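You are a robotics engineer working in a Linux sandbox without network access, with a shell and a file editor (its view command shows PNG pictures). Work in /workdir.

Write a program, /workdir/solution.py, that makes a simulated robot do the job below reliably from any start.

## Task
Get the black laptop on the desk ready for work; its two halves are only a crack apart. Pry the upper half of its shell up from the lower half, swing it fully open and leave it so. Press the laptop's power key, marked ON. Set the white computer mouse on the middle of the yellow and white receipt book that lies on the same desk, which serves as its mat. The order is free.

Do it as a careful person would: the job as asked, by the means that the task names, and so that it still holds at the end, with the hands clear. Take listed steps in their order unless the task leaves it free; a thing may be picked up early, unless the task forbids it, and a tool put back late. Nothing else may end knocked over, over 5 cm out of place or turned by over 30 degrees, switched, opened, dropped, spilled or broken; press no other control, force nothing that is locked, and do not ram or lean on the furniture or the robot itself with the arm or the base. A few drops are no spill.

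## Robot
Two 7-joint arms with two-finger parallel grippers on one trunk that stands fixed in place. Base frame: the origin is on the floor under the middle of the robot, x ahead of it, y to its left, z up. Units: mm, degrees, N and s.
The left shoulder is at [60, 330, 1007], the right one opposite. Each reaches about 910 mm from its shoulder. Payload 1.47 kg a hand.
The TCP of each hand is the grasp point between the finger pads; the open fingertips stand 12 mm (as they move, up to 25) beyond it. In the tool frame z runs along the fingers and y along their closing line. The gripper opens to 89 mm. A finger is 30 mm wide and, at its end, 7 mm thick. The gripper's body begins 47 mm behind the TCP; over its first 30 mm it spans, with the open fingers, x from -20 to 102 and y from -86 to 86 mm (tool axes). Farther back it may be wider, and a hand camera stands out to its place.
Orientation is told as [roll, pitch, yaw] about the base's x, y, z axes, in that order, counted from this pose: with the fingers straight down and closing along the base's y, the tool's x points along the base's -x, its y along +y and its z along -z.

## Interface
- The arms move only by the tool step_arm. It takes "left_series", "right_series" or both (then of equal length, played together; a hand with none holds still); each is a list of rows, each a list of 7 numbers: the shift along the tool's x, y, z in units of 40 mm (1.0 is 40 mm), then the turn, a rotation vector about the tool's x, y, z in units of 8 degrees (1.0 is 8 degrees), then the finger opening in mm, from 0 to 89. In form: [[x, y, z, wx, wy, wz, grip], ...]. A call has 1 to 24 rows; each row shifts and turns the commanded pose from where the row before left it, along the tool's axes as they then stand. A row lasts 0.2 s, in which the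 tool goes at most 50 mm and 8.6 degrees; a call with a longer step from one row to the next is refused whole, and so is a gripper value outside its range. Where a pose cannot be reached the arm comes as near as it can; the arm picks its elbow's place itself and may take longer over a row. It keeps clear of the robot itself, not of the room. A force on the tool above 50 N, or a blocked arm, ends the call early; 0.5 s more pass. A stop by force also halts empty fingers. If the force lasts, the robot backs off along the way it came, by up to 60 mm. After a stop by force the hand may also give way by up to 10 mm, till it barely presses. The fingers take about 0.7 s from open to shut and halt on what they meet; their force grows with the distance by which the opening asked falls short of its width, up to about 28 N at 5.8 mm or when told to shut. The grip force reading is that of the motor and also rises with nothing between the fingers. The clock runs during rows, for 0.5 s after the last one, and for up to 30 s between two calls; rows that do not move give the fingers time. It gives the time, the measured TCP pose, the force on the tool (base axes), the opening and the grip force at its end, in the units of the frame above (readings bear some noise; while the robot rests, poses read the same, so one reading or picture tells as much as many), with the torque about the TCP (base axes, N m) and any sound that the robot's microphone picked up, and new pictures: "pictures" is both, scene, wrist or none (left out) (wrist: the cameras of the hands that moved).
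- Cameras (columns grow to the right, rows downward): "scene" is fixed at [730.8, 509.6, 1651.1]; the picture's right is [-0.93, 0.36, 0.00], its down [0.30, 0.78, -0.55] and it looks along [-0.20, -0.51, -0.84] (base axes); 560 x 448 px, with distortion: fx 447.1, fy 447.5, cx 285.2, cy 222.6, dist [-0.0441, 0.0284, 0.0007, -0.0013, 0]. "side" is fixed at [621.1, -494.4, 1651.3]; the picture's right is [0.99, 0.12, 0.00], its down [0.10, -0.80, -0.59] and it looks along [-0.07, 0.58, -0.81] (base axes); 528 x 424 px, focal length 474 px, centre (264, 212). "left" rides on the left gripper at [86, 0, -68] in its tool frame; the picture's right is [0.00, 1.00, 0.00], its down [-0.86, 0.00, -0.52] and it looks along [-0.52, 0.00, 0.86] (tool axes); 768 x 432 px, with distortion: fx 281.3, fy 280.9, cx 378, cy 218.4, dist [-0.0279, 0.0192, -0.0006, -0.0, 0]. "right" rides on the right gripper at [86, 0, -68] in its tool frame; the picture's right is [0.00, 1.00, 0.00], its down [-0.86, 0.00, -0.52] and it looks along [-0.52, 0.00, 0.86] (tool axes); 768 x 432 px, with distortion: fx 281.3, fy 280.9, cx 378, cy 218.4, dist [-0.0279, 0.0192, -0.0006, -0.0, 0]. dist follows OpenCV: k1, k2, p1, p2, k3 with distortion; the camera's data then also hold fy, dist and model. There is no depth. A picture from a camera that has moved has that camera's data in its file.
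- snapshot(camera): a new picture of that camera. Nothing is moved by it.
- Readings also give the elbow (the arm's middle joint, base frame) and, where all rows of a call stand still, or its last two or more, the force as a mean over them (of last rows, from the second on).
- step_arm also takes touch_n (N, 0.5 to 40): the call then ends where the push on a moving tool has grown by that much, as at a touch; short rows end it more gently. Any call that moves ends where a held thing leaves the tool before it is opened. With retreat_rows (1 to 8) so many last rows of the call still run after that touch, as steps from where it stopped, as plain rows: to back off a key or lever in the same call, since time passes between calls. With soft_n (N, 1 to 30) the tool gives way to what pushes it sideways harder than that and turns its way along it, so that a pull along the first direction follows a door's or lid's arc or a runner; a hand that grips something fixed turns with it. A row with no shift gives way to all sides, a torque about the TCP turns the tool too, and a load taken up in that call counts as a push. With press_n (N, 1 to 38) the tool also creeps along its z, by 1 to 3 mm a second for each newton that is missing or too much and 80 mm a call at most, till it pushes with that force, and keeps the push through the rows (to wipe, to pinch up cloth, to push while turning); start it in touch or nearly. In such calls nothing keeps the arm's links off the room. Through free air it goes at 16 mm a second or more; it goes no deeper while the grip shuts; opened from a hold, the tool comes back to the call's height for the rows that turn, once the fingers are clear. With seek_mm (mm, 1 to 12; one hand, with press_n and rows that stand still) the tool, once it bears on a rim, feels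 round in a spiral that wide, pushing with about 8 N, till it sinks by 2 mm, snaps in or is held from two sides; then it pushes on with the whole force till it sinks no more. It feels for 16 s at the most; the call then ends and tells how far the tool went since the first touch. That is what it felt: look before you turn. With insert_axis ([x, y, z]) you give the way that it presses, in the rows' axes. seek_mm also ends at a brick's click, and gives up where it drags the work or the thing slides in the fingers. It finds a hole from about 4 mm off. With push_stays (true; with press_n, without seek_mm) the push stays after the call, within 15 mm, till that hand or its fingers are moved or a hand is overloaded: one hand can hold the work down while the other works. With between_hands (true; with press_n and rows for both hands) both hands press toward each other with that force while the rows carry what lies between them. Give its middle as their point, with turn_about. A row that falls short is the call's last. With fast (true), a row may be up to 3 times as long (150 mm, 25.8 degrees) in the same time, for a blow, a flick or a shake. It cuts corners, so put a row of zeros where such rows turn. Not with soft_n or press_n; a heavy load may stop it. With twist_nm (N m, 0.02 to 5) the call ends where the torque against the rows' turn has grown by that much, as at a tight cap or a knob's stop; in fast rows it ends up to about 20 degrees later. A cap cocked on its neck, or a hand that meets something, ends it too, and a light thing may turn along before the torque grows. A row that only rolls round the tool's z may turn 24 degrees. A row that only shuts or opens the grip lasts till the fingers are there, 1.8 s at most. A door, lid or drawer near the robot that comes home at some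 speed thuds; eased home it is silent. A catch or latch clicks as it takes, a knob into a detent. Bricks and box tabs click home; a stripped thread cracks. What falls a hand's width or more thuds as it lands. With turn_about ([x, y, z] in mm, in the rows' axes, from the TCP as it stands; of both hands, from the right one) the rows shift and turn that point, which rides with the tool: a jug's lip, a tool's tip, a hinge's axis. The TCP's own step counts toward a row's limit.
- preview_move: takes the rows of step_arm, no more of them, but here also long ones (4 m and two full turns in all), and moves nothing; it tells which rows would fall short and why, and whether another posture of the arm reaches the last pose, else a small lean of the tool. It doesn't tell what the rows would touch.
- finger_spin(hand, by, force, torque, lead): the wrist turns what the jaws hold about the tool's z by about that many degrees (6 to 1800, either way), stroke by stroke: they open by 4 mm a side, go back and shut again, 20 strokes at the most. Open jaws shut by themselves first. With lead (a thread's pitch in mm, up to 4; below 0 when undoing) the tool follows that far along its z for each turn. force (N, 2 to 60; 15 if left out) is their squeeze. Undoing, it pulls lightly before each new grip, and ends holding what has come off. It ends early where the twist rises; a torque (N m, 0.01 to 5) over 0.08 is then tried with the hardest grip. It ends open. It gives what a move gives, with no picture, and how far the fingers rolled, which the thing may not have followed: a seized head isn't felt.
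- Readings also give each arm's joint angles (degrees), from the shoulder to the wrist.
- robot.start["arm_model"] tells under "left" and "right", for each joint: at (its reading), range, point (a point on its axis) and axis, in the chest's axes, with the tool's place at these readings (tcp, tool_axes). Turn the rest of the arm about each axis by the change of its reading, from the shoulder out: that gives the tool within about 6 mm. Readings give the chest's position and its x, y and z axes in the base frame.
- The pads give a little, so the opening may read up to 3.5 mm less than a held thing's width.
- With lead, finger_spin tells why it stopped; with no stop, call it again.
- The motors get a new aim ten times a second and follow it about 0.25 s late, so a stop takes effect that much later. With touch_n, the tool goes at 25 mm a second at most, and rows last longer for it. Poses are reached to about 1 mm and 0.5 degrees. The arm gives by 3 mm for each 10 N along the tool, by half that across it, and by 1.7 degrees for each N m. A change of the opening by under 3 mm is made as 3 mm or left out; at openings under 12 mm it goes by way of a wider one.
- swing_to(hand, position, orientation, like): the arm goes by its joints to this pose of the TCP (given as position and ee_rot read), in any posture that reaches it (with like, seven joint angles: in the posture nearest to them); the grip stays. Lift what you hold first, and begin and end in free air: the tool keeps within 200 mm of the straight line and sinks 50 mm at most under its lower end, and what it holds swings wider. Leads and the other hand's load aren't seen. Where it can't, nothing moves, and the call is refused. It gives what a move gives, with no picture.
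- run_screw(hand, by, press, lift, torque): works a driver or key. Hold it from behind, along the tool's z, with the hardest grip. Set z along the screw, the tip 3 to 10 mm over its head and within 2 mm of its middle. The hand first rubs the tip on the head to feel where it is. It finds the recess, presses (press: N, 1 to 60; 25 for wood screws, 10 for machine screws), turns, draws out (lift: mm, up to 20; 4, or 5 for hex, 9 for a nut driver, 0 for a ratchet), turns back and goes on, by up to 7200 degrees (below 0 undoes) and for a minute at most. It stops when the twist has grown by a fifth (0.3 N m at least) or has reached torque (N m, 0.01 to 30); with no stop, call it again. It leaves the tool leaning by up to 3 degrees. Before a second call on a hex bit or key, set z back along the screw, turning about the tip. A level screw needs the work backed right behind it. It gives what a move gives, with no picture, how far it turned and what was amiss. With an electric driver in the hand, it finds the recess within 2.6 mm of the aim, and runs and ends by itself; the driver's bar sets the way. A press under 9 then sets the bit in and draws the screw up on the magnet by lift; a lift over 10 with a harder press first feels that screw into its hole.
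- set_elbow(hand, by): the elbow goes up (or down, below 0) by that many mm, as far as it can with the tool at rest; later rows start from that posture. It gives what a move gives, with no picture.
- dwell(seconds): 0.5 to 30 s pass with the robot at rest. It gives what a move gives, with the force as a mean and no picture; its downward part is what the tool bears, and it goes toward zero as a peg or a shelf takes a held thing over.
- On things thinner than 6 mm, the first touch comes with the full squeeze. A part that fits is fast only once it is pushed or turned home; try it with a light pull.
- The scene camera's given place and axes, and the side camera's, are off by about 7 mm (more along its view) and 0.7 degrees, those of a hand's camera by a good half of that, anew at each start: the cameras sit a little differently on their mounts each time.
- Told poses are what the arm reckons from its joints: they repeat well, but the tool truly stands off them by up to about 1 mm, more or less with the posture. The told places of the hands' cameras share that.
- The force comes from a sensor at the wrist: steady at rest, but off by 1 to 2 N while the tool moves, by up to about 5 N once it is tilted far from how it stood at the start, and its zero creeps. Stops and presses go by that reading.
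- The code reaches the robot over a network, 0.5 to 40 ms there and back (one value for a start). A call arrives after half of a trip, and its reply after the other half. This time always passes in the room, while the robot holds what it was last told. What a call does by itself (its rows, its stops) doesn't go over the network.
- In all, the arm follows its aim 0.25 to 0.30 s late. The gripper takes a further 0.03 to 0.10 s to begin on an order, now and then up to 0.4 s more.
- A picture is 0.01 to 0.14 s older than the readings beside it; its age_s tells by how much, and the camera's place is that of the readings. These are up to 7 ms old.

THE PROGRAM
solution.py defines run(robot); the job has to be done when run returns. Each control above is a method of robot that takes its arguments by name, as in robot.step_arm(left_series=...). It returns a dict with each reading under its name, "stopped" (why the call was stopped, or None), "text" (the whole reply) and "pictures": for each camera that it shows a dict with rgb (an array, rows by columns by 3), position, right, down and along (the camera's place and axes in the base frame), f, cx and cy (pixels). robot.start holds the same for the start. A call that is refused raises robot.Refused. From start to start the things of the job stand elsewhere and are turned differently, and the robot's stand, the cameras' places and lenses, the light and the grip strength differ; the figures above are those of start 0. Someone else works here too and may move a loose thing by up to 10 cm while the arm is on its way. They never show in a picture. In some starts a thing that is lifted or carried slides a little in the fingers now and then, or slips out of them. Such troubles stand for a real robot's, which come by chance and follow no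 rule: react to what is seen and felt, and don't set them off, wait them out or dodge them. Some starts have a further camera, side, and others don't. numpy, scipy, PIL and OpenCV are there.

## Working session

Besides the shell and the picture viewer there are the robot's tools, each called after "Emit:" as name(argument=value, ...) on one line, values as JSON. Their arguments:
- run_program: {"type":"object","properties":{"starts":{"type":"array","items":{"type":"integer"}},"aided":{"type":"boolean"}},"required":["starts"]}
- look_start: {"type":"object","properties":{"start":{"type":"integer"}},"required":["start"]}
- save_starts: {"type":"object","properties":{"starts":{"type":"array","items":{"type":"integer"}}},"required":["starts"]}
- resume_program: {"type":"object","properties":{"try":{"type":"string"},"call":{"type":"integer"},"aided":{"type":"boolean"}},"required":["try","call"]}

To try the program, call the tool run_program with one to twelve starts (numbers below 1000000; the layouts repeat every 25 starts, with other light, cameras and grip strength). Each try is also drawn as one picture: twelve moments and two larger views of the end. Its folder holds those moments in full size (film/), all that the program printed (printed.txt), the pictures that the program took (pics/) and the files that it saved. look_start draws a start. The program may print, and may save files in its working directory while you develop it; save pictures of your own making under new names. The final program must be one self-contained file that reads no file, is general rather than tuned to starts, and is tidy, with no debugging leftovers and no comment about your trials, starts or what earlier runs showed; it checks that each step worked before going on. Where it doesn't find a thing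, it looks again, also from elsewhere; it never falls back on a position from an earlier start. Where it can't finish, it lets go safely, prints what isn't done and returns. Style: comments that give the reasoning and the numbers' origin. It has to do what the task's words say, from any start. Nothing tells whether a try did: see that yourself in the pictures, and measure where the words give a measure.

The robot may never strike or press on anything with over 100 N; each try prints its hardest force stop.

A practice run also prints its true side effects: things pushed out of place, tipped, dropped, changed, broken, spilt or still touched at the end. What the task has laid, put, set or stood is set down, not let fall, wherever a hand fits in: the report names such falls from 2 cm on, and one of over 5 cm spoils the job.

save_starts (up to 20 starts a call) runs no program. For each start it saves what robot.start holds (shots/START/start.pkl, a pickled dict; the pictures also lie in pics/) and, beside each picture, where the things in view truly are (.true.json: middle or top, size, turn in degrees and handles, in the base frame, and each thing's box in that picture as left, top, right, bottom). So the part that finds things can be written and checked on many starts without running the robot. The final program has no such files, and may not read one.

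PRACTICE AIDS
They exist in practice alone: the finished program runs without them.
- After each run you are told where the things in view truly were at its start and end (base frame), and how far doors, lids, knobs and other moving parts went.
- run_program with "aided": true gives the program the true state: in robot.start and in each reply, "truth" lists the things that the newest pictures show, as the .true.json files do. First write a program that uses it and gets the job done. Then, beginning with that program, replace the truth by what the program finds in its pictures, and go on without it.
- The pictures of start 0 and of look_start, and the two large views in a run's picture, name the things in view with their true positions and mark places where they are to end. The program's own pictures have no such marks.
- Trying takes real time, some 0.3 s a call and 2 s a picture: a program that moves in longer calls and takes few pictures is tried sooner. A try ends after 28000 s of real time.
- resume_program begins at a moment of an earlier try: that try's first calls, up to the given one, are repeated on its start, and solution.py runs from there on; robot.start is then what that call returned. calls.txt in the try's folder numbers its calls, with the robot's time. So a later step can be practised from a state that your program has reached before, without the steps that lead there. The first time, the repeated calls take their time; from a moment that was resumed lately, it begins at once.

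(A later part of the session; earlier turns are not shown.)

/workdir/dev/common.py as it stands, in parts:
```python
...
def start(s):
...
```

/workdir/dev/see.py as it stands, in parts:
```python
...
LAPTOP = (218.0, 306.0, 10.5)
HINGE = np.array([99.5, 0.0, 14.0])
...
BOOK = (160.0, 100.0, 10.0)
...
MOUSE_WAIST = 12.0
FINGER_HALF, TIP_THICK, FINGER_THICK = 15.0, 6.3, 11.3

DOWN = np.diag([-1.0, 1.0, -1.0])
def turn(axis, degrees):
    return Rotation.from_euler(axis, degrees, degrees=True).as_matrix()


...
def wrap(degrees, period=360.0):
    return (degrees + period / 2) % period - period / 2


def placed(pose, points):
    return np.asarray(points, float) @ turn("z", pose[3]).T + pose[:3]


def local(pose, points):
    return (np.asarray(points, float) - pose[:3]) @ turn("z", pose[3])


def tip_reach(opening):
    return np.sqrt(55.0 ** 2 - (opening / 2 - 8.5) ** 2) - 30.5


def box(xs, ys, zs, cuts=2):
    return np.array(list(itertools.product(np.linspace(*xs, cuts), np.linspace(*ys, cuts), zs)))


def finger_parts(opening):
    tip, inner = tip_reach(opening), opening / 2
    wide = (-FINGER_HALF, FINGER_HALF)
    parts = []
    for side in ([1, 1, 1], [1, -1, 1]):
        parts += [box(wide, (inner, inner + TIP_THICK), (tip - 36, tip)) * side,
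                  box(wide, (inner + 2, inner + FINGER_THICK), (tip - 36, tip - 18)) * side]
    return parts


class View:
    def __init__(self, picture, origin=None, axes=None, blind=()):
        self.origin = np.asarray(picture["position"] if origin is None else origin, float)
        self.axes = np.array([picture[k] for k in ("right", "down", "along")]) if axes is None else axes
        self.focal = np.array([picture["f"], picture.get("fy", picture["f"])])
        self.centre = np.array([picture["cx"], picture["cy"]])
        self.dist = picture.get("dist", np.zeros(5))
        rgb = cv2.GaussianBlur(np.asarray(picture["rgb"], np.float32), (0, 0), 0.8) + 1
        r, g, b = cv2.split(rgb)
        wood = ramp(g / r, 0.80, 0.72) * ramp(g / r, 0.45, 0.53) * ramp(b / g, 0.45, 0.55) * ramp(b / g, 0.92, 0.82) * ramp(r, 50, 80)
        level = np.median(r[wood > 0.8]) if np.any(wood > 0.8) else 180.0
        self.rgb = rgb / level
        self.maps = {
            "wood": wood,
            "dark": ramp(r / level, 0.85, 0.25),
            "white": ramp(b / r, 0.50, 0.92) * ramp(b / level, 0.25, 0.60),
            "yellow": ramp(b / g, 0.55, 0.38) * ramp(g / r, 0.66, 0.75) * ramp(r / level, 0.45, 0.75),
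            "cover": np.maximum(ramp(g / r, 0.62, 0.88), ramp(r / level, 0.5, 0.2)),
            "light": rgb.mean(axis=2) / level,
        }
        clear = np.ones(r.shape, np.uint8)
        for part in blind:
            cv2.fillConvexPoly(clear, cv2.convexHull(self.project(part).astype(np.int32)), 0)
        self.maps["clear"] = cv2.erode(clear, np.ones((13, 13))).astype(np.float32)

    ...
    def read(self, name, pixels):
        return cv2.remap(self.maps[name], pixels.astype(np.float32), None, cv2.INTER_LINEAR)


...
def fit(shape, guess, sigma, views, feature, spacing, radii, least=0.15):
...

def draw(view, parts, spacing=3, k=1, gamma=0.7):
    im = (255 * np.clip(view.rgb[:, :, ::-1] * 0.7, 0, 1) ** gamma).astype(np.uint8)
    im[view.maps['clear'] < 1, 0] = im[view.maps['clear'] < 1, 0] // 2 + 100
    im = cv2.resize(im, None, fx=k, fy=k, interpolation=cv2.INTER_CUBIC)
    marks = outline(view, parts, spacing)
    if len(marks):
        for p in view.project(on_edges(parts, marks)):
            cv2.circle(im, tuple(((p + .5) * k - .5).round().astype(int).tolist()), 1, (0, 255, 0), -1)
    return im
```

```bash
cd /workdir; python - <<'E'
import re
s=open('dev/see.py').read()
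s=s.replace("FINGER_HALF, TIP_THICK, FINGER_THICK = 15.0, 6.3, 11.3","FINGER_HALF, TIP_THICK = 14.7, 6.8")
a=s.index("def finger_parts"); b=s.index("class View")
s=s[:a]+'''def finger_parts(opening):
    tip, inner = tip_reach(opening), opening / 2
    finger = [box((-FINGER_HALF, FINGER_HALF), (inner, inner + TIP_THICK), (tip - 36, tip)),
              box((-10.5, 10.5), (inner + 3, inner + 11.3), (tip - 36, tip - 18))]
    return finger + [part * [1, -1, 1] for part in finger]


def link_parts(opening):
    tip, inner = tip_reach(opening), opening / 2
    link = np.vstack([box((-13, 15), (inner, inner + 15), (tip - 38,)),
                      box((-13, 15), (inner - 15, inner + 55), (tip - 68,))])
    return [link, link * [1, -1, 1]]


'''+s[b:]
s=s.replace("level = np.median(r[wood > 0.8]) if np.any(wood > 0.8) else 180.0","level = np.median(r[wood > 0.8]) if np.mean(wood > 0.8) > 0.02 else np.percentile(r, 75)")
a=s.index("def draw(")
open('dev/draw.py','w').write(s[a:])
open('dev/see.py','w').write(s[:a])
E
cat > dev/act.py <<'E'
SIDE = {"left": 1, "right": -1}
OTHER = {"left": "right", "right": "left"}
UP = np.array([0.0, 0.0, 1.0])
OPEN = 89.0
DESK = 750.0


class Setback(Exception):
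    pass


def aim(azimuth, tilt, roll):
    return turn("z", azimuth) @ turn("y", -tilt) @ DOWN @ turn("z", roll)


def tip_edge_at(point, axes, edge):
    upward = axes[:, 1] * np.sign(axes[2, 1])
    return point - tip_reach(0) * axes[:, 2] - edge * TIP_THICK * upward, axes


def shifted(pose, by):
    return pose[0] + by, pose[1]


def bearing(hand, point):
    return np.degrees(np.arctan2(point[1] - 330 * SIDE[hand], point[0] - 60))


def reaches(hand, pose):
    arm = pose[0] - 247 * pose[1][:, 2] - [60, 330 * SIDE[hand], 1007]
    along = arm @ pose[1][:, 2]
    return np.hypot(along, np.sqrt(arm @ arm - along ** 2) - 76) < 644 - 10


class Arms:
    def __init__(self, robot):
        self.robot = robot
        self.state = dict(robot.start)
        self.grip = {hand: OPEN for hand in SIDE}
        self.mount = {}
        for hand in SIDE:
            picture, (position, axes) = robot.start["pictures"][hand], self.pose(hand)
            self.mount[hand] = ((picture["position"] - position) @ axes,
                                np.array([picture[k] for k in ("right", "down", "along")]) @ axes)

    def call(self, control, **arguments):
        try:
            reply = getattr(self.robot, control)(**arguments)
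        except self.robot.Refused as refusal:
            raise Setback(f"{control} was refused: {refusal}")
        self.state.update(reply)
        return reply

    def pose(self, hand):
        return np.array(self.state[hand + "_position"], float), turn("xyz", self.state[hand + "_ee_rot"]) @ DOWN

    def force(self, hand):
        return np.array(self.state[hand + "_contact_force"], float)

    def opening(self, hand):
        return self.state[hand + "_opening"]

    def is_at(self, hand, pose, mm=4.0):
        position, axes = self.pose(hand)
        return np.linalg.norm(position - pose[0]) < mm and Rotation.from_matrix(axes.T @ pose[1]).magnitude() < np.radians(3)

    def still(self, hand, rows=1, grip=None, **options):
        self.grip[hand] = self.grip[hand] if grip is None else float(grip)
        return self.call("step_arm", **{hand + "_series": [[0.0] * 6 + [self.grip[hand]]] * rows}, **options)

    def move(self, hand, *way, start=None, mm=25.0, rest=0, **options):
        position, axes = start or self.pose(hand)
        rows = []
        for goal, goal_axes in way:
            twist = Rotation.from_matrix(axes.T @ goal_axes).as_rotvec(degrees=True)
            count = int(max(np.linalg.norm(goal - position) / mm, np.linalg.norm(twist) / 6)) + 1
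            step = Rotation.from_rotvec(twist / count, degrees=True).as_matrix()
            for _ in range(count):
                rows.append([*((goal - position) @ axes / count / 40).tolist(), *(twist / count / 8).tolist(), self.grip[hand]])
                axes = axes @ step
            position = goal
        rows += [[0.0] * 6 + [self.grip[hand]]] * rest
        self.heard = ""
        for first in range(0, len(rows), 24):
            reply = self.call("step_arm", **{hand + "_series": rows[first:first + 24]}, **options)
            self.heard += str(reply.get("heard", ""))
            if reply["stopped"]:
                return True
        return False

    def go(self, hand, *way, **options):
        if self.move(hand, *way, **options):
            raise Setback(f"the {hand} hand was stopped on its way")
        if not self.is_at(hand, way[-1]):
            raise Setback(f"the {hand} hand did not get to its place")

    def swing(self, hand, pose, like):
        if not self.is_at(hand, pose):
            angles = Rotation.from_matrix(pose[1] @ DOWN).as_euler("xyz", degrees=True)
            self.call("swing_to", hand=hand, position=pose[0].tolist(), orientation=angles.tolist(), like=[float(v) for v in like])
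        if not self.is_at(hand, pose, 10):
            raise Setback(f"the {hand} hand did not get to its place")

    def picture(self, camera):
        self.call("dwell", seconds=0.5)
        return self.call("snapshot", camera=camera)["pictures"][camera]

    def look(self, hand):
        picture = self.picture(hand)
        (position, axes), (origin, camera_axes) = self.pose(hand), self.mount[hand]
        blind = [part @ axes.T + position for part in finger_parts(self.opening(hand)) + link_parts(self.opening(hand))]
        return View(picture, position + axes @ origin, camera_axes @ axes.T, blind)

    def calibrate(self, hand):
        origin, axes = self.mount[hand]
        self.still(hand, grip=OPEN)
        for height, tilt in ((1150, 70), (1230, 80)):
            self.swing(hand, (np.array([560.0, 250 * SIDE[hand], height]), aim(0, tilt, 0)), (15, 10, 0, 110, 0, -10, -165))
            view = View(self.picture(hand), origin, axes, link_parts(self.opening(hand)))

            def shape(error):
                lean = Rotation.from_rotvec(error[3:], degrees=True).as_matrix()
                return [(part - origin) @ lean.T + origin + error[:3] for part in finger_parts(self.opening(hand))]

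            error, quality, _, _ = fit(shape, np.zeros(6), [3] * 3 + [0.3] * 3, [view], "dark", 1.0, (10, 7, 5, 3, 2, 1))
            print(hand, error.round(2), quality)
            if quality > 0.6:
                lean = Rotation.from_rotvec(error[3:], degrees=True).as_matrix()
                self.mount[hand] = origin - error[:3] @ lean, axes @ lean
                return


class Job:
    def __init__(self, robot):
        self.arms = Arms(robot)
        self.laptop = None

    def to_lookout(self, hand):
        side = SIDE[hand]
        self.arms.swing(hand, (np.array([520.0, 190 * side, 960]), aim(-10 * side, 40, 180)), (0, -15, 15, 150, -10, 5, 15))

    def step_aside(self, hand):
        self.arms.swing(hand, (np.array([450.0, 430 * SIDE[hand], 1000]), aim(0, 40, 180)), (0, -40, -15, 160, 0, 20, -20))

    def survey(self):
        for hand in SIDE:
            self.to_lookout(hand)
            self.arms.still(hand, grip=OPEN)
        return [self.arms.look(hand) for hand in SIDE]

    def back_off(self, hand):
        arms = self.arms
        arms.move(hand, shifted(arms.pose(hand), 9 * UP), mm=3)
        position, axes = arms.pose(hand)
        back = position - 70 * axes[:, 2]
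        arms.move(hand, (back, axes), mm=15)
        clear = np.array([min(back[0], 600), back[1], max(back[2], DESK + 160)])
        arms.move(hand, (clear, axes))
        self.to_lookout(hand)

    def holding_pose(self):
        return tip_edge_at(placed(self.laptop, [16 - LAPTOP[0] / 2, 65, LAPTOP[2]]), aim(self.laptop[3] - 20, 60, 90), -1)

    def prying_pose(self, angle):
        point = placed(self.laptop, HINGE + turn("y", angle) @ [-183, -40, 0])
        return tip_edge_at(point, aim(self.laptop[3] + np.interp(angle, (30, 70), (20, 8)), np.interp(angle, (5, 30), (68, 84)), -90), 1)

    def open_lid(self):
        arms = self.arms
        self.laptop = self.find_laptop(self.survey())
        for hand, pose in (("right", self.prying_pose(5)), ("left", self.holding_pose())):
            arms.still(hand, grip=0)
            arms.swing(hand, shifted(pose, [-90, 25 * SIDE[hand], 110]), (34, 22, 0, 148, 17, -50, 86))
            arms.go(hand, shifted(pose, [-70, 20 * SIDE[hand], 60]))
        self.laptop = self.find_laptop([arms.look(hand) for hand in SIDE], self.laptop)
        front = turn("z", self.laptop[3]) @ [-45, 0, 0]
        hold = self.holding_pose()
        arms.go("left", shifted(hold, front + 4 * UP))
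        arms.go("left", shifted(hold, 4 * UP), mm=5, touch_n=5)
        if not arms.move("left", shifted(hold, -8 * UP), mm=1.5, touch_n=4):
            raise Setback("the lower half was not felt")
        print("deck", arms.pose("left")[0] - hold[0])
        arms.still("left", 6, press_n=30, push_stays=True, insert_axis=(-UP @ hold[1]).tolist())
        angle = self.laptop[4] - 5
        arms.go("right", shifted(self.prying_pose(angle), front))
        arms.go("right", self.prying_pose(angle), mm=5, touch_n=8)
        while angle < 100:
            steps = np.linspace(angle, min(angle + 16, 86) if angle < 86 else angle + 0.6, 9 if angle < 86 else 2)
            if arms.move("right", *map(self.prying_pose, steps[1:]), start=self.prying_pose(angle), rest=3):
                raise Setback("the lid did not give")
            angle = steps[-1]
            push = -arms.force("right") @ turn("z", self.laptop[3]) @ turn("y", angle) @ UP
            print("  a %.1f push %.1f" % (angle, push), arms.force("right"), arms.force("left"), self.trace())
            if angle <= 86:
                friction = push
            elif push > friction + 6:
                break
        arms.move("right", shifted(arms.pose("right"), front), mm=8)
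        self.back_off("right")
        self.back_off("left")

    def press_key(self):
        arms = self.arms
        views = self.survey()
        self.laptop = self.find_laptop(views)
        key = self.find_key(views)
        hand = "left" if local(self.laptop, key)[1] > 0 else "right"
        axes = aim(self.laptop[3], 40, 90 * SIDE[hand])
        arms.still(hand, grip=0)
        arms.swing(hand, shifted(tip_edge_at(key, axes, -1), [-190, 0, 150]), (15, 10, 0, 130, 0, 0, 90))
        arms.go(hand, shifted(tip_edge_at(key, axes, -1), [-35, 0, 45]))
        key = self.find_key([arms.look(hand)], key)
        on_key = tip_edge_at(key, axes, -1)
        arms.go(hand, shifted(on_key, [-3, 0, 12]), shifted(on_key, 4 * UP), mm=8, touch_n=5)
        for push in (8, 16, 30):
            arms.move(hand, shifted(on_key, -12 * UP), mm=1, touch_n=push)
            print("key", push, arms.heard, arms.pose(hand)[0] - on_key[0], arms.force(hand))
            if "click" in arms.heard:
                break
        self.back_off(hand)

    def grasp_pose(self, seat, azimuth, tilt):
        sin, cos = np.sin(np.radians(tilt)), np.cos(np.radians(tilt))
        offset = [-7 * sin, 0, 2.5 + tip_reach(56) * cos + FINGER_HALF * sin]
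        return seat[:3] + turn("z", azimuth) @ offset, aim(azimuth, tilt, 180)

    def grasps(self, mouse):
        for tilt, hand, flip in itertools.product((0, 25, 45), SIDE, (0, 180)):
            azimuth = wrap(mouse[3] + flip)
            if abs(wrap(azimuth - bearing(hand, mouse))) <= (40 if tilt else 90) and reaches(hand, self.grasp_pose(mouse, azimuth, tilt)):
                yield hand, azimuth, tilt

    def pick(self, hand, mouse, azimuth, tilt):
        arms = self.arms
        self.step_aside(OTHER[hand])
        grasp = self.grasp_pose(mouse, azimuth, tilt)
        away = np.array([-np.sin(np.radians(tilt)) * np.cos(np.radians(azimuth)), -np.sin(np.radians(tilt)) * np.sin(np.radians(azimuth)), np.cos(np.radians(tilt))])
        arms.swing(hand, shifted(grasp, 80 * away + [-40, 0, 80]), (abs(bearing(hand, mouse)), 30, 0, 110, 0, 20, 0))
        for distance in (80, 45):
            arms.go(hand, shifted(grasp, distance * away + 10 * UP))
            mouse = self.find_mouse([arms.look(hand)], mouse)
            azimuth += wrap(mouse[3] - azimuth, 180)
            grasp = self.grasp_pose(mouse, azimuth, tilt)
        arms.still(hand, grip=68)
        arms.go(hand, shifted(grasp, 25 * UP))
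        arms.move(hand, grasp, mm=4, touch_n=4)
        arms.still(hand, grip=48)
        print("grip", arms.opening(hand), arms.pose(hand)[0] - grasp[0], arms.force(hand))
        if not 50 < arms.opening(hand) < 62:
            raise Setback("the mouse is not in the fingers")

    def set_down(self, hand):
        arms = self.arms
        felt = arms.move(hand, shifted(arms.pose(hand), -40 * UP), mm=2, touch_n=3)
        print("set", felt, arms.pose(hand)[0], arms.force(hand))
        arms.still(hand, grip=70)
        arms.move(hand, shifted(arms.pose(hand), 25 * UP), mm=8)

    def move_mouse(self):
        arms = self.arms
        for _ in range(3):
            views = self.survey()
            book = self.find_book(views)
            mouse = self.find_mouse(views)
            if np.linalg.norm((mouse - book)[:2]) < 8:
                return
            top = book[:3] + BOOK[2] * UP
            options = list(self.grasps(mouse))
            direct = [(h, a, t) for h, a, t in options if reaches(h, self.grasp_pose(top, bearing(h, top), t))]
            hand, azimuth, tilt = (direct or options)[0]
            print(hand, azimuth, tilt, bool(direct))
            self.pick(hand, mouse, azimuth, tilt)
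            lane = 35 - LAPTOP[0] / 2
            if direct:
                arms.go(hand, shifted(arms.pose(hand), 26 * UP), mm=5)
                ends = np.clip([local(self.laptop, p[:3])[1] for p in (mouse, book)], -190, 190)
                way = [placed(self.laptop, [lane, y, 26]) for y in np.linspace(*ends, 4)] + [top + 16 * UP]
                for point in way:
                    arms.go(hand, self.grasp_pose(point, bearing(hand, point), tilt), mm=5, touch_n=6)
                    self.find_mouse([arms.look(hand)], mouse)
            else:
                relay = placed(self.laptop, [lane, SIDE[hand] * (LAPTOP[1] / 2 + 57), 15])
                arms.go(hand, shifted(arms.pose(hand), 15 * UP), mm=5)
                heading = azimuth + wrap(bearing(OTHER[hand], relay) - azimuth, 180)
                arms.go(hand, self.grasp_pose(relay, heading, tilt), mm=5, touch_n=6)
                self.find_mouse([arms.look(hand)], mouse)
            self.set_down(hand)
            arms.move(hand, shifted(arms.pose(hand), -35 * arms.pose(hand)[1][:, 2]))
            self.find_mouse([arms.look(hand)], mouse)
            self.back_off(hand)


def run(robot):
    job = Job(robot)
    for hand in SIDE:
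        job.arms.calibrate(hand)
    job.open_lid()
    job.press_key()
    job.move_mouse()
E
cat > dev/stub.py <<'E'

import pickle
np.set_printoptions(precision=1,suppress=True,linewidth=200)
TR={}; CNT=[0]
def _note(r):
    for t in r.get('truth') or []: TR[t['name']]=t
def _true():
    o={}
    if 'laptop lid' in TR:
        t=TR['laptop lid']; ax=np.array(t['axis']); piv=np.array(t['pivot']); h=np.array(t['handles'][0])
        yaw=np.degrees(np.arctan2(-ax[0],ax[1]))
        if t['now']<60: yaw=np.degrees(np.arctan2(piv[1]-h[1],piv[0]-h[0]))
        c=piv-turn('z',yaw)@HINGE; o['laptop']=np.array([c[0],c[1],c[2],yaw,t['now']])
    if 'wireless mouse' in TR: m=TR['wireless mouse']; o['mouse']=np.array([*m['centre'][:2],m['centre'][2]-10,m['yaw']-90])
    if 'receipt book' in TR: m=TR['receipt book']; o['book']=np.array([*m['centre'][:2],m['centre'][2]-5,m['yaw']+90])
    if 'laptop power key' in TR: o['key']=np.array(TR['laptop power key']['centre'])
    return o
_call=Arms.call
def call(self,control,**a):
    if not TR: _note(self.robot.start)
    r=_call(self,control,**a); _note(r)
    if r.get('stopped') and 'changed by as much' not in r['stopped']: print('STOP',control,r['stopped'])
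    if r.get('heard'): print('HEARD',r['heard'])
    if control=='swing_to': print('   q',a['hand'],np.array(r[a['hand']+'_joint angles']).round())
    return r
Arms.call=call
_look=Arms.look
def look(self,hand):
    v=_look(self,hand); p,R=self.pose(hand)
    pickle.dump(dict(pic=self.state['pictures'][hand],origin=v.origin,axes=v.axes,tool=(p,R),opening=self.opening(hand),hand=hand,true=_true(),raw=dict(TR)),open('v%02d.pkl'%CNT[0],'wb')); CNT[0]+=1
    return v
Arms.look=look
Job.trace=lambda s:''
E
cat > dev/truth.py <<'E'
def _f(name):
    def f(self,views,near=None):
        if name!='key': self.arms.call('snapshot',camera='scene') if name not in _true() else None
        t=_true()[name]; print('   v%02d'%(CNT[0]-1),name,t); return t
    return f
Job.find_laptop=_f('laptop'); Job.find_mouse=_f('mouse'); Job.find_book=_f('book')
def fk(self,views,near=None):
    t=_true(); print(TR.get('laptop power key'),local(self.laptop,t['key']) if 'key' in t else None)
    k=t['key'].copy(); k[2]=762; return k
Job.find_key=fk
E
cat dev/see.py dev/act.py dev/stub.py dev/truth.py > solution.py; python -c "import solution"
```

```text
(no output)
```

Emit:
run_program(starts=[3], aided=true)

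```text
start 3: the program crashed; ended at 187 s after 123 calls; force stops 0; side effects: mouse is still touched; picture: runs/007_start3/film.png
truly, at the start (base frame, mm): laptop lid middle [718.0, -64.0, 784.0], turned to 10.0 degrees (shut 0.0, open 95.0); wireless mouse middle [677.0, -317.0, 760.0], turned 52.0 degrees; receipt book middle [686.0, 189.0, 755.0], turned 64.0 degrees
truly, at the end (base frame, mm): laptop lid middle [822.0, -47.0, 866.0], turned to 95.0 degrees (shut 0.0, open 95.0); laptop power key middle [800.0, -169.0, 760.0], slid to -0.0 (shut 0.0, open 2.0); wireless mouse middle [660.0, 163.0, 785.0], turned 133.0 degrees; receipt book middle [686.0, 189.0, 755.0], turned 64.0 degrees; left mouse button middle [671.0, 190.0, 799.0], slid to -0.0 (shut 0.0, open 2.0); laptop z key middle [713.0, 33.0, 760.0], slid to -0.0 (shut 0.0, open 2.0); laptop a key middle [733.0, 41.0, 760.0], slid to -0.0 (shut 0.0, open 2.0); laptop q key middle [753.0, 48.0, 760.0], slid to -0.0 (shut 0.0, open 2.0); laptop x key middle [714.0, 13.0, 760.0], slid to -0.0 (shut 0.0, open 2.0); laptop s key middle [734.0, 20.0, 760.0], slid to -0.0 (shut 0.0, open 2.0); laptop w key middle [755.0, 28.0, 760.0], slid to -0.0 (shut 0.0, open 2.0); laptop c key middle [716.0, -7.0, 760.0], slid to -0.0 (shut 0.0, open 2.0); laptop d key middle [736.0, 0.0, 760.0], slid to -0.0 (shut 0.0, open 2.0); laptop e key middle [756.0, 7.0, 760.0], slid to -0.0 (shut 0.0, open 2.0); laptop v key middle [717.0, -28.0, 760.0], slid to -0.0 (shut 0.0, open 2.0); laptop f key middle [737.0, -21.0, 760.0], slid to -0.0 (shut 0.0, open 2.0)
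truly, parts that move: laptop lid turns from 0 (shut) to 95 (open) degrees: 10 at the start, 9.6 to 95 on the way, 95 at the end; printer power key slides from 0 (shut) to 2 (open) mm: -0 at the start, -0 to -0 on the way, -0 at the end; printer copy key slides from 0 (shut) to 2 (open) mm: -0 at the start, -0 to -0 on the way, -0 at the end; speaker power key slides from 0 (shut) to 2 (open) mm: -0 at the start, -0 to -0 on the way, -0 at the end; printer test page key slides from 0 (shut) to 2 (open) mm: -0 at the start, -0 to -0 on the way, -0 at the end; speaker play key slides from 0 (shut) to 2 (open) mm: -0 at the start, -0 to -0 on the way, -0 at the end; printer head cleaning key slides from 0 (shut) to 2 (open) mm: -0 at the start, -0 to -0 on the way, -0 at the end; speaker softer key slides from 0 (shut) to 2 (open) mm: -0 at the start, -0 to -0 on the way, -0 at the end
. ] [ 2.4 -1.2 29. ] 
  a 94.4 push 9.8 [-10.1   4.8  -2.4] [ 2.5 -1.  29.1] 
  a 95.0 push 9.5 [-9.9  4.4 -2.8] [ 2.4 -1.1 29.1] 
  a 95.6 push 9.8 [-10.2   4.4  -2.8] [ 2.6 -1.2 29. ] 
  a 96.2 push 9.2 [-9.5  4.3 -1.5] [ 2.5 -1.1 29.1] 
  a 96.8 push 9.5 [-9.7  4.5 -0.3] [ 2.5 -1.3 28.9] 
  a 97.4 push 9.6 [-9.8  4.5 -0.4] [ 2.5 -1.2 28.9] 
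  a 98.0 push 10.0 [-10.2   4.7  -0.3] [ 2.7 -0.9 29. ] 
  a 98.6 push 9.7 [-10.    4.7  -0.3] [ 2.6 -1.2 29. ] 
  a 99.2 push 9.6 [-9.9  4.7 -0.4] [ 2.5 -1.2 29. ] 
  a 99.8 push 11.1 [-11.4   4.4  -0.1] [ 3.  -1.5 28.7] 
  a 100.4 push 12.7 [-13.    4.2   0.2] [ 4.4 -2.5 28.1] 
   q right [ -1. -15.  17. 152. -10.   2.  17.]
   q left [  0. -15.  16. 152. -10.   2.  17.]
   v05 laptop [712.7 -54.9 750.    4.   95. ]
{'name': 'laptop power key', 'centre': [800.0, -169.0, 760.0], 'handles': [[800.0, -169.0, 762.0]], 'moves': 'slides', 'axis': [0.0, 0.0, -1.0], 'now': -0.0, 'shut_open': [0.0, 2.0]} [  79.1 -119.9   10. ]
   q right [ 61.   6. -48. 134. -41.   3. 141.]
{'name': 'laptop power key', 'centre': [800.0, -169.0, 760.0], 'handles': [[800.0, -169.0, 762.0]], 'moves': 'slides', 'axis': [0.0, 0.0, -1.0], 'now': -0.0, 'shut_open': [0.0, 2.0]} [  79.1 -119.9   10. ]
HEARD click
key 8 click [ 1.5  0.2 -3.3] [0.8 0.5 1.5]
   q right [ -1. -15.  18. 152. -10.   3.  17.]
   v08 book [686. 189. 750. 154.]
   v08 mouse [ 677. -317.  750.  -38.]
right -38.0 45 True
   q left [ -1. -39. -18. 162.   1.  18. -20.]
   q right [-84. -37.  95. 137.  -4.  13.  64.]
   v09 mouse [ 677. -317.  750.  -38.]
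   v10 mouse [ 677. -317.  750.  -38.]
grip 55.7 [ 0.5 -0.7  0.5] [0.5 0.6 0.1]
   v11 mouse [ 651. -250.  775.    8.]
   v12 mouse [ 641. -124.  775.   23.]
   v13 mouse [631.   2. 775.  34.]
   v14 mouse [623. 128. 774.  43.]
Traceback (most recent call last):
  File "solution.py", line 493, in run
    job.move_mouse()
    ~~~~~~~~~~~~~~^^
  File "solution.py", line 473, in move_mouse
    arms.go(hand, self.grasp_pose(point, bearing(hand, point), tilt), mm=5, touch_n=6)
    ~~~~~~~^^^^^^^^^^^^^^^^^^^^^^^^^^^^^^^^^^^^^^^^^^^^^^^^^^^^^^^^^^^^^^^^^^^^^^^^^^^
  File "solution.py", line 289, in go
    raise Setback(f"the {hand} hand did not get to its place")
<run_path>.Setback: the right hand did not get to its place
```

```bash
cd /workdir; head -42 runs/007_start3/printed.txt | cut -c1-200; tail -8 runs/007_start3/calls.txt | cut -c1-300
```

```text
   q left [ -25.  -30.   27.  148.  -27.  -13. -142.]
left [-1.9  5.1  3.  -0.3 -0.   0. ] 0.896551724137931
   q right [ -25.  -30.   26.  148.  -28.  -12. -141.]
right [ 1.9 -1.1 -0.1 -0.2  0.1  0.4] 0.9411764705882353
   q left [ -0. -15.  17. 152. -10.   2.  17.]
   q right [ -1. -15.  18. 152.  -7.   3.  15.]
   v01 laptop [719.5 -64.  750.    1.1  10. ]
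   q right [ 39.  24. -16. 156.  -0. -67.  97.]
   q left [ 45.  22.   2. 144.  33. -48.  80.]
   v03 laptop [719.5 -64.  750.    1.1  10. ]
deck [-0.  -0.6 -0. ]
  a 21.0 push 12.4 [  3.6  -0.3 -14.7] [-8.7  4.5 29.2] 
  a 37.0 push 11.3 [ -0.4  -0.6 -13.8] [-4.8  2.3 28.5] 
  a 53.0 push 10.4 [ -3.3   0.1 -12.9] [-0.7  0.6 29.3] 
  a 69.0 push 10.1 [-7.5  1.9 -8.8] [ 1.7 -1.2 29.4] 
  a 85.0 push 9.5 [-9.2  3.1 -4.3] [ 2.1 -1.3 29.1] 
  a 86.0 push 9.4 [-9.2  3.8 -4.8] [ 2.  -1.2 29.1] 
  a 86.6 push 9.3 [-9.1  3.7 -4.7] [ 2.1 -1.1 29.2] 
  a 87.2 push 9.6 [-9.5  3.7 -3.8] [ 2.3 -1.1 29.1] 
  a 87.8 push 9.6 [-9.5  3.7 -3.9] [ 2.1 -1.2 29.2] 
  a 88.4 push 9.6 [-9.6  3.5 -3.9] [ 2.1 -1.1 29. ] 
  a 89.0 push 9.6 [-9.6  3.6 -3.5] [ 2.3 -1.2 29.1] 
  a 89.6 push 9.6 [-9.6  3.6 -3.5] [ 2.2 -1.2 28.9] 
  a 90.2 push 9.2 [-9.3  3.7 -3.2] [ 2.4 -1.1 29.1] 
  a 90.8 push 9.5 [-9.6  3.9 -3. ] [ 2.3 -1.1 29.1] 
  a 91.4 push 9.4 [-9.6  4.7 -3.2] [ 2.2 -1.1 29. ] 
  a 92.0 push 9.4 [-9.6  4.8 -3.1] [ 2.4 -1.2 29. ] 
  a 92.6 push 9.3 [-9.5  4.6 -2.8] [ 2.3 -1.1 28.9] 
  a 93.2 push 9.6 [-9.8  4.9 -1.7] [ 2.5 -1.1 29.2] 
  a 93.8 push 9.5 [-9.7  4.7 -2. ] [ 2.4 -1.2 29. ] 
  a 94.4 push 9.8 [-10.1   4.8  -2.4] [ 2.5 -1.  29.1] 
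  a 95.0 push 9.5 [-9.9  4.4 -2.8] [ 2.4 -1.1 29.1] 
  a 95.6 push 9.8 [-10.2   4.4  -2.8] [ 2.6 -1.2 29. ] 
  a 96.2 push 9.2 [-9.5  4.3 -1.5] [ 2.5 -1.1 29.1] 
  a 96.8 push 9.5 [-9.7  4.5 -0.3] [ 2.5 -1.3 28.9] 
  a 97.4 push 9.6 [-9.8  4.5 -0.4] [ 2.5 -1.2 28.9] 
  a 98.0 push 10.0 [-10.2   4.7  -0.3] [ 2.7 -0.9 29. ] 
  a 98.6 push 9.7 [-10.    4.7  -0.3] [ 2.6 -1.2 29. ] 
  a 99.2 push 9.6 [-9.9  4.7 -0.4] [ 2.5 -1.2 29. ] 
  a 99.8 push 11.1 [-11.4   4.4  -0.1] [ 3.  -1.5 28.7] 
  a 100.4 push 12.7 [-13.    4.2   0.2] [ 4.4 -2.5 28.1] 
   q right [ -1. -15.  17. 152. -10.   2.  17.]
116 174.8 s step_arm
117 175.9 s dwell
118 175.9 s snapshot
119 181.3 s step_arm
120 182.2 s step_arm
121 183.2 s dwell
122 183.3 s snapshot
123 186.9 s step_arm
```

View /workdir/runs/007_start3/film.png

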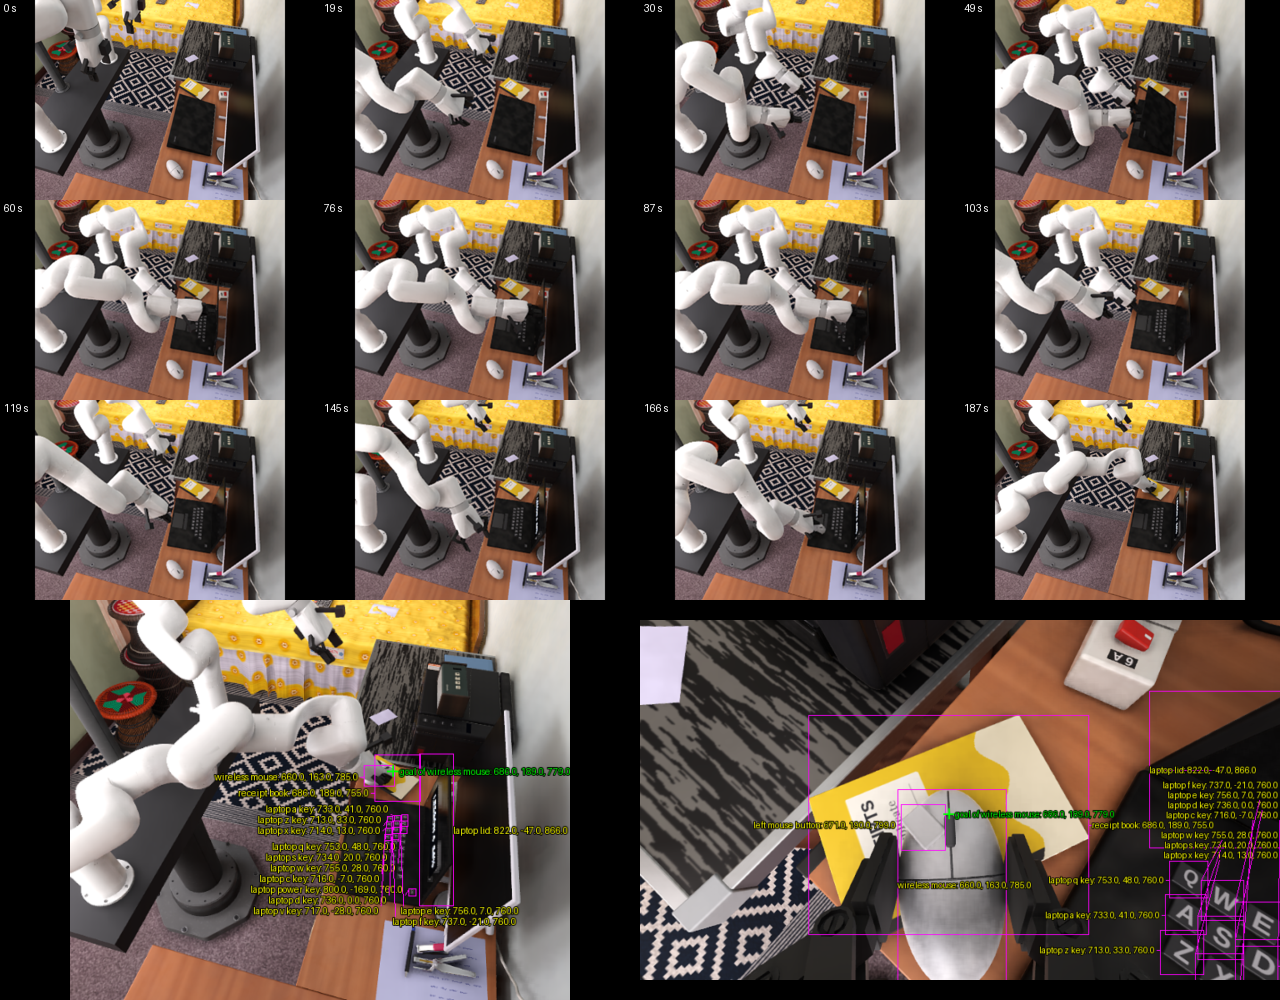

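```bash
cd /workdir; cat runs/007_start3/calls.txt | sed -n 18,36p | tr '\n' ';'; cat > dev/e5.py <<'E'
def run(robot):
    a=Arms(robot); a.grip['right']=48; print(a.state['right_joint angles'],a.state['right_elbow'],a.pose('right')[0])
    j=Job(robot); j.arms=a
    top=np.array([686,189,776.]); g=j.grasp_pose(top,bearing('right',top),45)
    p,R=a.pose('right')
    print(robot.preview_move(right_series=[[*((g[0]-p)@R/40).tolist(),0,0,0,48]])['text'])
    a.move('right',g,mm=5); print(a.state['right_joint angles'],a.state['right_elbow'],a.pose('right')[0],g[0]); print(a.state['text'])
E
cat dev/see.py dev/act.py dev/stub.py dev/truth.py dev/e5.py > solution.py
```

```text
18 24.6 s swing_to;19 25.9 s step_arm;20 27.2 s step_arm;21 29.2 s swing_to;22 30.4 s step_arm;23 31.4 s dwell;24 31.4 s snapshot;25 32.5 s dwell;26 32.5 s snapshot;27 33.7 s step_arm;28 36.0 s step_arm;29 37.8 s step_arm;30 39.6 s step_arm;31 40.7 s step_arm;32 43.3 s step_arm;33 46.1 s step_arm;34 48.8 s step_arm;35 51.6 s step_arm;36 54.4 s step_arm;
```

Emit:
resume_program(try="007_start3", call=123, aided=true)

```text
start 3: the program crashed; ended at 187 s after 0 calls; force stops 0; side effects: mouse is still touched; picture: runs/008_start3/film.png
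truly, at the start (base frame, mm): laptop lid middle [718.0, -64.0, 784.0], turned to 10.0 degrees (shut 0.0, open 95.0); wireless mouse middle [677.0, -317.0, 760.0], turned 52.0 degrees; receipt book middle [686.0, 189.0, 755.0], turned 64.0 degrees
truly, at the end (base frame, mm): laptop lid middle [822.0, -47.0, 866.0], turned to 95.0 degrees (shut 0.0, open 95.0); laptop power key middle [800.0, -169.0, 760.0], slid to -0.0 (shut 0.0, open 2.0); wireless mouse middle [660.0, 163.0, 785.0], turned 133.0 degrees; receipt book middle [686.0, 189.0, 755.0], turned 64.0 degrees; left mouse button middle [671.0, 190.0, 799.0], slid to -0.0 (shut 0.0, open 2.0); laptop z key middle [713.0, 33.0, 760.0], slid to -0.0 (shut 0.0, open 2.0); laptop a key middle [733.0, 41.0, 760.0], slid to -0.0 (shut 0.0, open 2.0); laptop q key middle [753.0, 48.0, 760.0], slid to -0.0 (shut 0.0, open 2.0); laptop x key middle [714.0, 13.0, 760.0], slid to -0.0 (shut 0.0, open 2.0); laptop s key middle [734.0, 20.0, 760.0], slid to -0.0 (shut 0.0, open 2.0); laptop w key middle [755.0, 28.0, 760.0], slid to -0.0 (shut 0.0, open 2.0); laptop c key middle [716.0, -7.0, 760.0], slid to -0.0 (shut 0.0, open 2.0); laptop d key middle [736.0, 0.0, 760.0], slid to -0.0 (shut 0.0, open 2.0); laptop e key middle [756.0, 7.0, 760.0], slid to -0.0 (shut 0.0, open 2.0); laptop v key middle [717.0, -28.0, 760.0], slid to -0.0 (shut 0.0, open 2.0); laptop f key middle [737.0, -21.0, 760.0], slid to -0.0 (shut 0.0, open 2.0)
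truly, parts that move: laptop lid turns from 0 (shut) to 95 (open) degrees: 10 at the start, 9.6 to 95 on the way, 95 at the end; printer power key slides from 0 (shut) to 2 (open) mm: -0 at the start, -0 to -0 on the way, -0 at the end; printer copy key slides from 0 (shut) to 2 (open) mm: -0 at the start, -0 to -0 on the way, -0 at the end; speaker power key slides from 0 (shut) to 2 (open) mm: -0 at the start, -0 to -0 on the way, -0 at the end; printer test page key slides from 0 (shut) to 2 (open) mm: -0 at the start, -0 to -0 on the way, -0 at the end; speaker play key slides from 0 (shut) to 2 (open) mm: -0 at the start, -0 to -0 on the way, -0 at the end; printer head cleaning key slides from 0 (shut) to 2 (open) mm: -0 at the start, -0 to -0 on the way, -0 at the end; speaker softer key slides from 0 (shut) to 2 (open) mm: -0 at the start, -0 to -0 on the way, -0 at the end
Traceback (most recent call last):
  File "solution.py", line 538, in run
    a=Arms(robot); a.grip['right']=48; print(a.state['right_joint angles'],a.state['right_elbow'],a.pose('right')[0])
  File "solution.py", line 236, in __init__
    picture, (position, axes) = robot.start["pictures"][hand], self.pose(hand)
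                                ~~~~~~~~~~~~~~~~~~~~~~~^^^^^^
KeyError: 'left'
```

```bash
cd /workdir; python - <<'E'
s=open('dev/act.py').read()
a=s.index("        for hand in SIDE:\n            picture, (position, axes) = robot.start"); b=s.index("    def call(")
s=s[:a]+"\n"+s[b:]
s=s.replace("""        origin, axes = self.mount[hand]
        self.still(hand, grip=OPEN)
""","""        self.still(hand, grip=OPEN)
""")
s=s.replace("""            view = View(self.picture(hand), origin, axes, link_parts(self.opening(hand)))
""","""            picture = self.picture(hand)
            position, tool = self.pose(hand)
            origin = (picture["position"] - position) @ tool
            axes = np.array([picture[k] for k in ("right", "down", "along")]) @ tool
            self.mount[hand] = origin, axes
            view = View(picture, origin, axes, link_parts(self.opening(hand)))
""")
open('dev/act.py','w').write(s)
E
cat dev/see.py dev/act.py dev/stub.py dev/truth.py dev/e5.py > solution.py
```

```text
(no output)
```

Emit:
resume_program(try="007_start3", call=123)

```text
start 3: the program ran to its end; ended at 188 s after 2 calls; force stops 0; side effects: mouse is still touched; picture: runs/009_start3/film.png
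truly, at the start (base frame, mm): laptop lid middle [718.0, -64.0, 784.0], turned to 10.0 degrees (shut 0.0, open 95.0); wireless mouse middle [677.0, -317.0, 760.0], turned 52.0 degrees; receipt book middle [686.0, 189.0, 755.0], turned 64.0 degrees
truly, at the end (base frame, mm): laptop lid middle [822.0, -47.0, 866.0], turned to 95.0 degrees (shut 0.0, open 95.0); laptop power key middle [800.0, -169.0, 760.0], slid to -0.0 (shut 0.0, open 2.0); wireless mouse middle [659.0, 163.0, 785.0], turned 133.0 degrees; receipt book middle [686.0, 189.0, 755.0], turned 64.0 degrees; left mouse button middle [671.0, 190.0, 799.0], slid to -0.0 (shut 0.0, open 2.0); laptop z key middle [713.0, 33.0, 760.0], slid to -0.0 (shut 0.0, open 2.0); laptop a key middle [733.0, 41.0, 760.0], slid to -0.0 (shut 0.0, open 2.0); laptop q key middle [753.0, 48.0, 760.0], slid to -0.0 (shut 0.0, open 2.0); laptop x key middle [714.0, 13.0, 760.0], slid to -0.0 (shut 0.0, open 2.0); laptop s key middle [734.0, 20.0, 760.0], slid to -0.0 (shut 0.0, open 2.0); laptop w key middle [755.0, 28.0, 760.0], slid to -0.0 (shut 0.0, open 2.0); laptop c key middle [716.0, -7.0, 760.0], slid to -0.0 (shut 0.0, open 2.0); laptop d key middle [736.0, 0.0, 760.0], slid to -0.0 (shut 0.0, open 2.0); laptop e key middle [756.0, 7.0, 760.0], slid to -0.0 (shut 0.0, open 2.0); laptop v key middle [717.0, -28.0, 760.0], slid to -0.0 (shut 0.0, open 2.0); laptop f key middle [737.0, -21.0, 760.0], slid to -0.0 (shut 0.0, open 2.0)
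truly, parts that move: laptop lid turns from 0 (shut) to 95 (open) degrees: 10 at the start, 10 to 95 on the way, 95 at the end; laptop power key slides from 0 (shut) to 2 (open) mm: -0 at the start, -0 to -0 on the way, -0 at the end; left mouse button slides from 0 (shut) to 2 (open) mm: -0 at the start, -0 to -0 on the way, -0 at the end; laptop z key slides from 0 (shut) to 2 (open) mm: -0 at the start, -0 to -0 on the way, -0 at the end; laptop a key slides from 0 (shut) to 2 (open) mm: -0 at the start, -0 to -0 on the way, -0 at the end; laptop q key slides from 0 (shut) to 2 (open) mm: -0 at the start, -0 to -0 on the way, -0 at the end; laptop x key slides from 0 (shut) to 2 (open) mm: -0 at the start, -0 to -0 on the way, -0 at the end; laptop s key slides from 0 (shut) to 2 (open) mm: -0 at the start, -0 to -0 on the way, -0 at the end
[-131.7, -81.2, 120.8, 29.3, -104.1, -40.6, 155.2] [289.1, -141.1, 1025.1] [657.6 161.  803.7]
right hand would fall short: row 1 (row 1: the arm is stretched; short by 35.0 mm and 0.0 degrees; another posture of the arm reaches the last pose)
[-131.6, -81.0, 121.1, 29.5, -104.2, -40.5, 154.9] [288.9, -139.8, 1025.9] [657.4 161.2 803.9] [682.2 185.8 803.7]
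clock: 187.6
left_position: [449.9, 429.9, 999.8]
left_ee_rot: [0.2, 40.2, -179.9]
left_contact_force: [-0.5, -0.3, -0.1]
left_ft_torque: [0.04, -0.09, 0.08]
left_opening: 88.7
left_finger_force: 0.1
left_joint angles: [-0.2, -39.5, -18.4, 161.6, 1.6, 17.8, -20.0]
left_elbow: [-88.0, 346.1, 1265.1]
right_position: [657.4, 161.2, 803.9]
right_ee_rot: [0.2, 45.3, -140.5]
right_contact_force: [0.8, 0.7, -1.3]
right_ft_torque: [0.0, 0.08, 0.02]
right_opening: 55.7
right_finger_force: 19.4
right_joint angles: [-131.6, -81.0, 121.1, 29.5, -104.2, -40.5, 154.9]
right_elbow: [288.9, -139.8, 1025.9]
right hand out of reach, approached as far as the arm can: row 1 (row 1: the arm is stretched; short by 5.0 mm and 0.0 degrees)
right joints allow a turn about the tool's z of: [20.0, -330.0]
chest position: [0.1, -0.2, 1006.8]
chest axes: [[1.0, 0.0, 0.0], [0.0, 1.0, 0.0], [0.0, 0.0, 1.0]]
```

```bash
cd /workdir; python - <<'E'
s=open('dev/act.py').read()
s=s.replace("(40 if tilt else 90)","(20 if tilt else 90)")
s=s.replace("""insert_axis=(-UP @ hold[1]).tolist())
""","""insert_axis=(-UP @ hold[1]).tolist())
        print("held", arms.pose("left")[0] - hold[0], arms.force("left"), self.trace())
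""")
s=s.replace("""            print("  a %.1f push %.1f" % (angle, push), arms.force("right"), arms.force("left"), self.trace())""",
"""            if angle < 87 or push > friction + 2: print("  a %.1f push %.1f" % (angle, push), arms.pose("right")[0] - self.prying_pose(angle)[0], arms.pose("left")[0] - hold[0], arms.force("left"), self.trace())""")
s=s.replace("while angle < 100","while angle < 105")
s=s.replace("""        self.back_off("right")
        self.back_off("left")
""","""        self.back_off("right")
        print(self.trace())
        for _ in range(3):
            arms.move("left", shifted(arms.pose("left"), 6 * UP), mm=3)
            print(arms.pose("left")[0] - hold[0], arms.force("left"), self.trace())
        self.back_off("left")
""")
open('dev/act.py','w').write(s)
E
cat >> dev/truth.py <<'E'
def tr(self):
    self.arms.call('snapshot',camera='scene'); return _true()['laptop']
Job.trace=tr
E
cat dev/see.py dev/act.py dev/stub.py dev/truth.py > solution.py
```

```text
(no output)
```

Emit:
run_program(starts=[15], aided=true)

```text
start 15: the program ran to its end; ended at 255 s after 205 calls; force stops 0; side effects: none; picture: runs/010_start15/film.png
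truly, at the start (base frame, mm): laptop lid middle [718.0, -64.0, 784.0], turned to 10.0 degrees (shut 0.0, open 95.0); wireless mouse middle [687.0, -384.0, 760.0], turned -142.0 degrees; receipt book middle [710.0, 185.0, 755.0], turned 0.0 degrees
truly, at the end (base frame, mm): laptop lid middle [842.0, -56.0, 866.0], turned to 95.0 degrees (shut 0.0, open 95.0); laptop power key middle [819.0, -177.0, 760.0], slid to -0.0 (shut 0.0, open 2.0); wireless mouse middle [671.0, -276.0, 760.0], turned -135.0 degrees; receipt book middle [710.0, 185.0, 755.0], turned 0.0 degrees; left mouse button middle [643.0, -266.0, 774.0], slid to -0.0 (shut 0.0, open 2.0); laptop space key middle [699.0, -65.0, 760.0], slid to -0.0 (shut 0.0, open 2.0); laptop m key middle [741.0, -97.0, 760.0], slid to -0.0 (shut 0.0, open 2.0); laptop n key middle [739.0, -77.0, 760.0], slid to -0.0 (shut 0.0, open 2.0); laptop l key middle [763.0, -131.0, 760.0], slid to -0.0 (shut 0.0, open 2.0); laptop middle [732.0, -63.0, 757.0], turned -86.0 degrees; laptop k key middle [762.0, -111.0, 760.0], slid to -0.0 (shut 0.0, open 2.0); laptop b key middle [738.0, -56.0, 760.0], slid to -0.0 (shut 0.0, open 2.0); laptop j key middle [761.0, -90.0, 760.0], slid to -0.0 (shut 0.0, open 2.0); laptop v key middle [737.0, -36.0, 760.0], slid to -0.0 (shut 0.0, open 2.0); laptop h key middle [759.0, -70.0, 760.0], slid to -0.0 (shut 0.0, open 2.0); laptop p key middle [785.0, -144.0, 760.0], slid to -0.0 (shut 0.0, open 2.0)
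truly, parts that move: laptop lid turns from 0 (shut) to 95 (open) degrees: 10 at the start, 9.7 to 95 on the way, 95 at the end; printer power key slides from 0 (shut) to 2 (open) mm: -0 at the start, -0 to -0 on the way, -0 at the end; printer copy key slides from 0 (shut) to 2 (open) mm: -0 at the start, -0 to -0 on the way, -0 at the end; speaker power key slides from 0 (shut) to 2 (open) mm: -0 at the start, -0 to -0 on the way, -0 at the end; printer test page key slides from 0 (shut) to 2 (open) mm: -0 at the start, -0 to -0 on the way, -0 at the end; speaker play key slides from 0 (shut) to 2 (open) mm: -0 at the start, -0 to -0 on the way, -0 at the end; printer head cleaning key slides from 0 (shut) to 2 (open) mm: -0 at the start, -0 to -0 on the way, -0 at the end; speaker softer key slides from 0 (shut) to 2 (open) mm: -0 at the start, -0 to -0 on the way, -0 at the end
7 -63.9 750.    4.   95. ]
   q right [ -2. -15.  18. 152.  -9.   2.  17.]
[733.7 -63.9 750.    4.   95. ]
[ 9.  -4.3 -0.3] [ 7.6 -4.  21.5] [733.7 -63.9 750.    4.   95. ]
[ 6.8 -3.3 -0.2] [ 6.3 -3.2 14.2] [731.7 -62.  750.    3.4  95. ]
[ 4.6 -2.4 -0. ] [ 4.2 -3.   8.9] [731.7 -62.  750.    3.4  95. ]
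   q left [ -0. -15.  17. 152.  -9.   3.  17.]
   v05 laptop [731.7 -62.  750.    3.4  95. ]
{'name': 'laptop power key', 'centre': [819.0, -177.0, 760.0], 'handles': [[819.0, -177.0, 762.0]], 'moves': 'slides', 'axis': [0.0, 0.0, -1.0], 'now': -0.0, 'shut_open': [0.0, 2.0]} [  80.3 -120.1   10. ]
   q right [ 52.   8. -40. 132. -33.   3. 133.]
{'name': 'laptop power key', 'centre': [819.0, -177.0, 760.0], 'handles': [[819.0, -177.0, 762.0]], 'moves': 'slides', 'axis': [0.0, 0.0, -1.0], 'now': -0.0, 'shut_open': [0.0, 2.0]} [  80.3 -120.1   10. ]
HEARD click
key 8 click [-0.1  0.  -2.6] [-1.   0.3  3.2]
   q right [  0. -15.  16. 152. -11.   3.  18.]
   v08 book [710. 185. 750.  90.]
   v08 mouse [ 687. -384.  750. -232.]
right -52.0 0 False
   q left [ -0. -39. -18. 161.   1.  18. -20.]
   q right [-1. 25. -5. 90.  2. 66. 45.]
   v09 mouse [ 687. -384.  750. -232.]
   v10 mouse [ 687. -384.  750. -232.]
grip 55.6 [0.4 0.1 0.2] [-0.8 -0.1  0.4]
   v11 mouse [ 670. -276.  764. -225.]
set True [ 670.9 -276.   773.5] [-0.3  0.4  0.7]
   v12 mouse [ 671. -276.  750. -225.]
   q right [  0. -15.  16. 152. -14.   3.  21.]
   q left [ -1. -15.  17. 152. -11.   3.  18.]
   v14 book [710. 185. 750.  90.]
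   v14 mouse [ 671. -276.  750. -225.]
right -45.0 0 False
   q left [ -0. -39. -19. 161.   1.  18. -20.]
   q right [ 24.  23. -22.  95.   9.  64.  44.]
   v15 mouse [ 671. -276.  750. -225.]
   v16 mouse [ 675. -336.  750. -229.]
grip 55.6 [0.7 0.4 0.7] [-0.3  0.8  2.5]
   v17 mouse [ 671. -276.  765. -225.]
set True [ 671.3 -275.4  773.9] [-0.5  0.3  0.9]
   v18 mouse [ 671. -275.  750. -225.]
   q right [  1. -15.  15. 152. -12.   3.  18.]
   q left [ -2. -16.  20. 152.  -8.   3.  16.]
   v20 book [710. 185. 750.  90.]
   v20 mouse [ 671. -275.  750. -225.]
right -45.0 0 False
   q left [ -0. -39. -18. 161.   2.  18. -20.]
   q right [ 24.  23. -22.  94.  10.  65.  44.]
   v21 mouse [ 671. -275.  750. -225.]
   v22 mouse [ 671. -275.  750. -225.]
grip 55.6 [ 0.1 -0.6  0.1] [-0.4  0.1  0.6]
   v23 mouse [ 671. -276.  765. -225.]
set True [ 671.  -275.9  773.7] [-0.3  0.1  0.9]
   v24 mouse [ 671. -276.  750. -225.]
   q right [ -1. -15.  17. 152. -11.   3.  18.]
```

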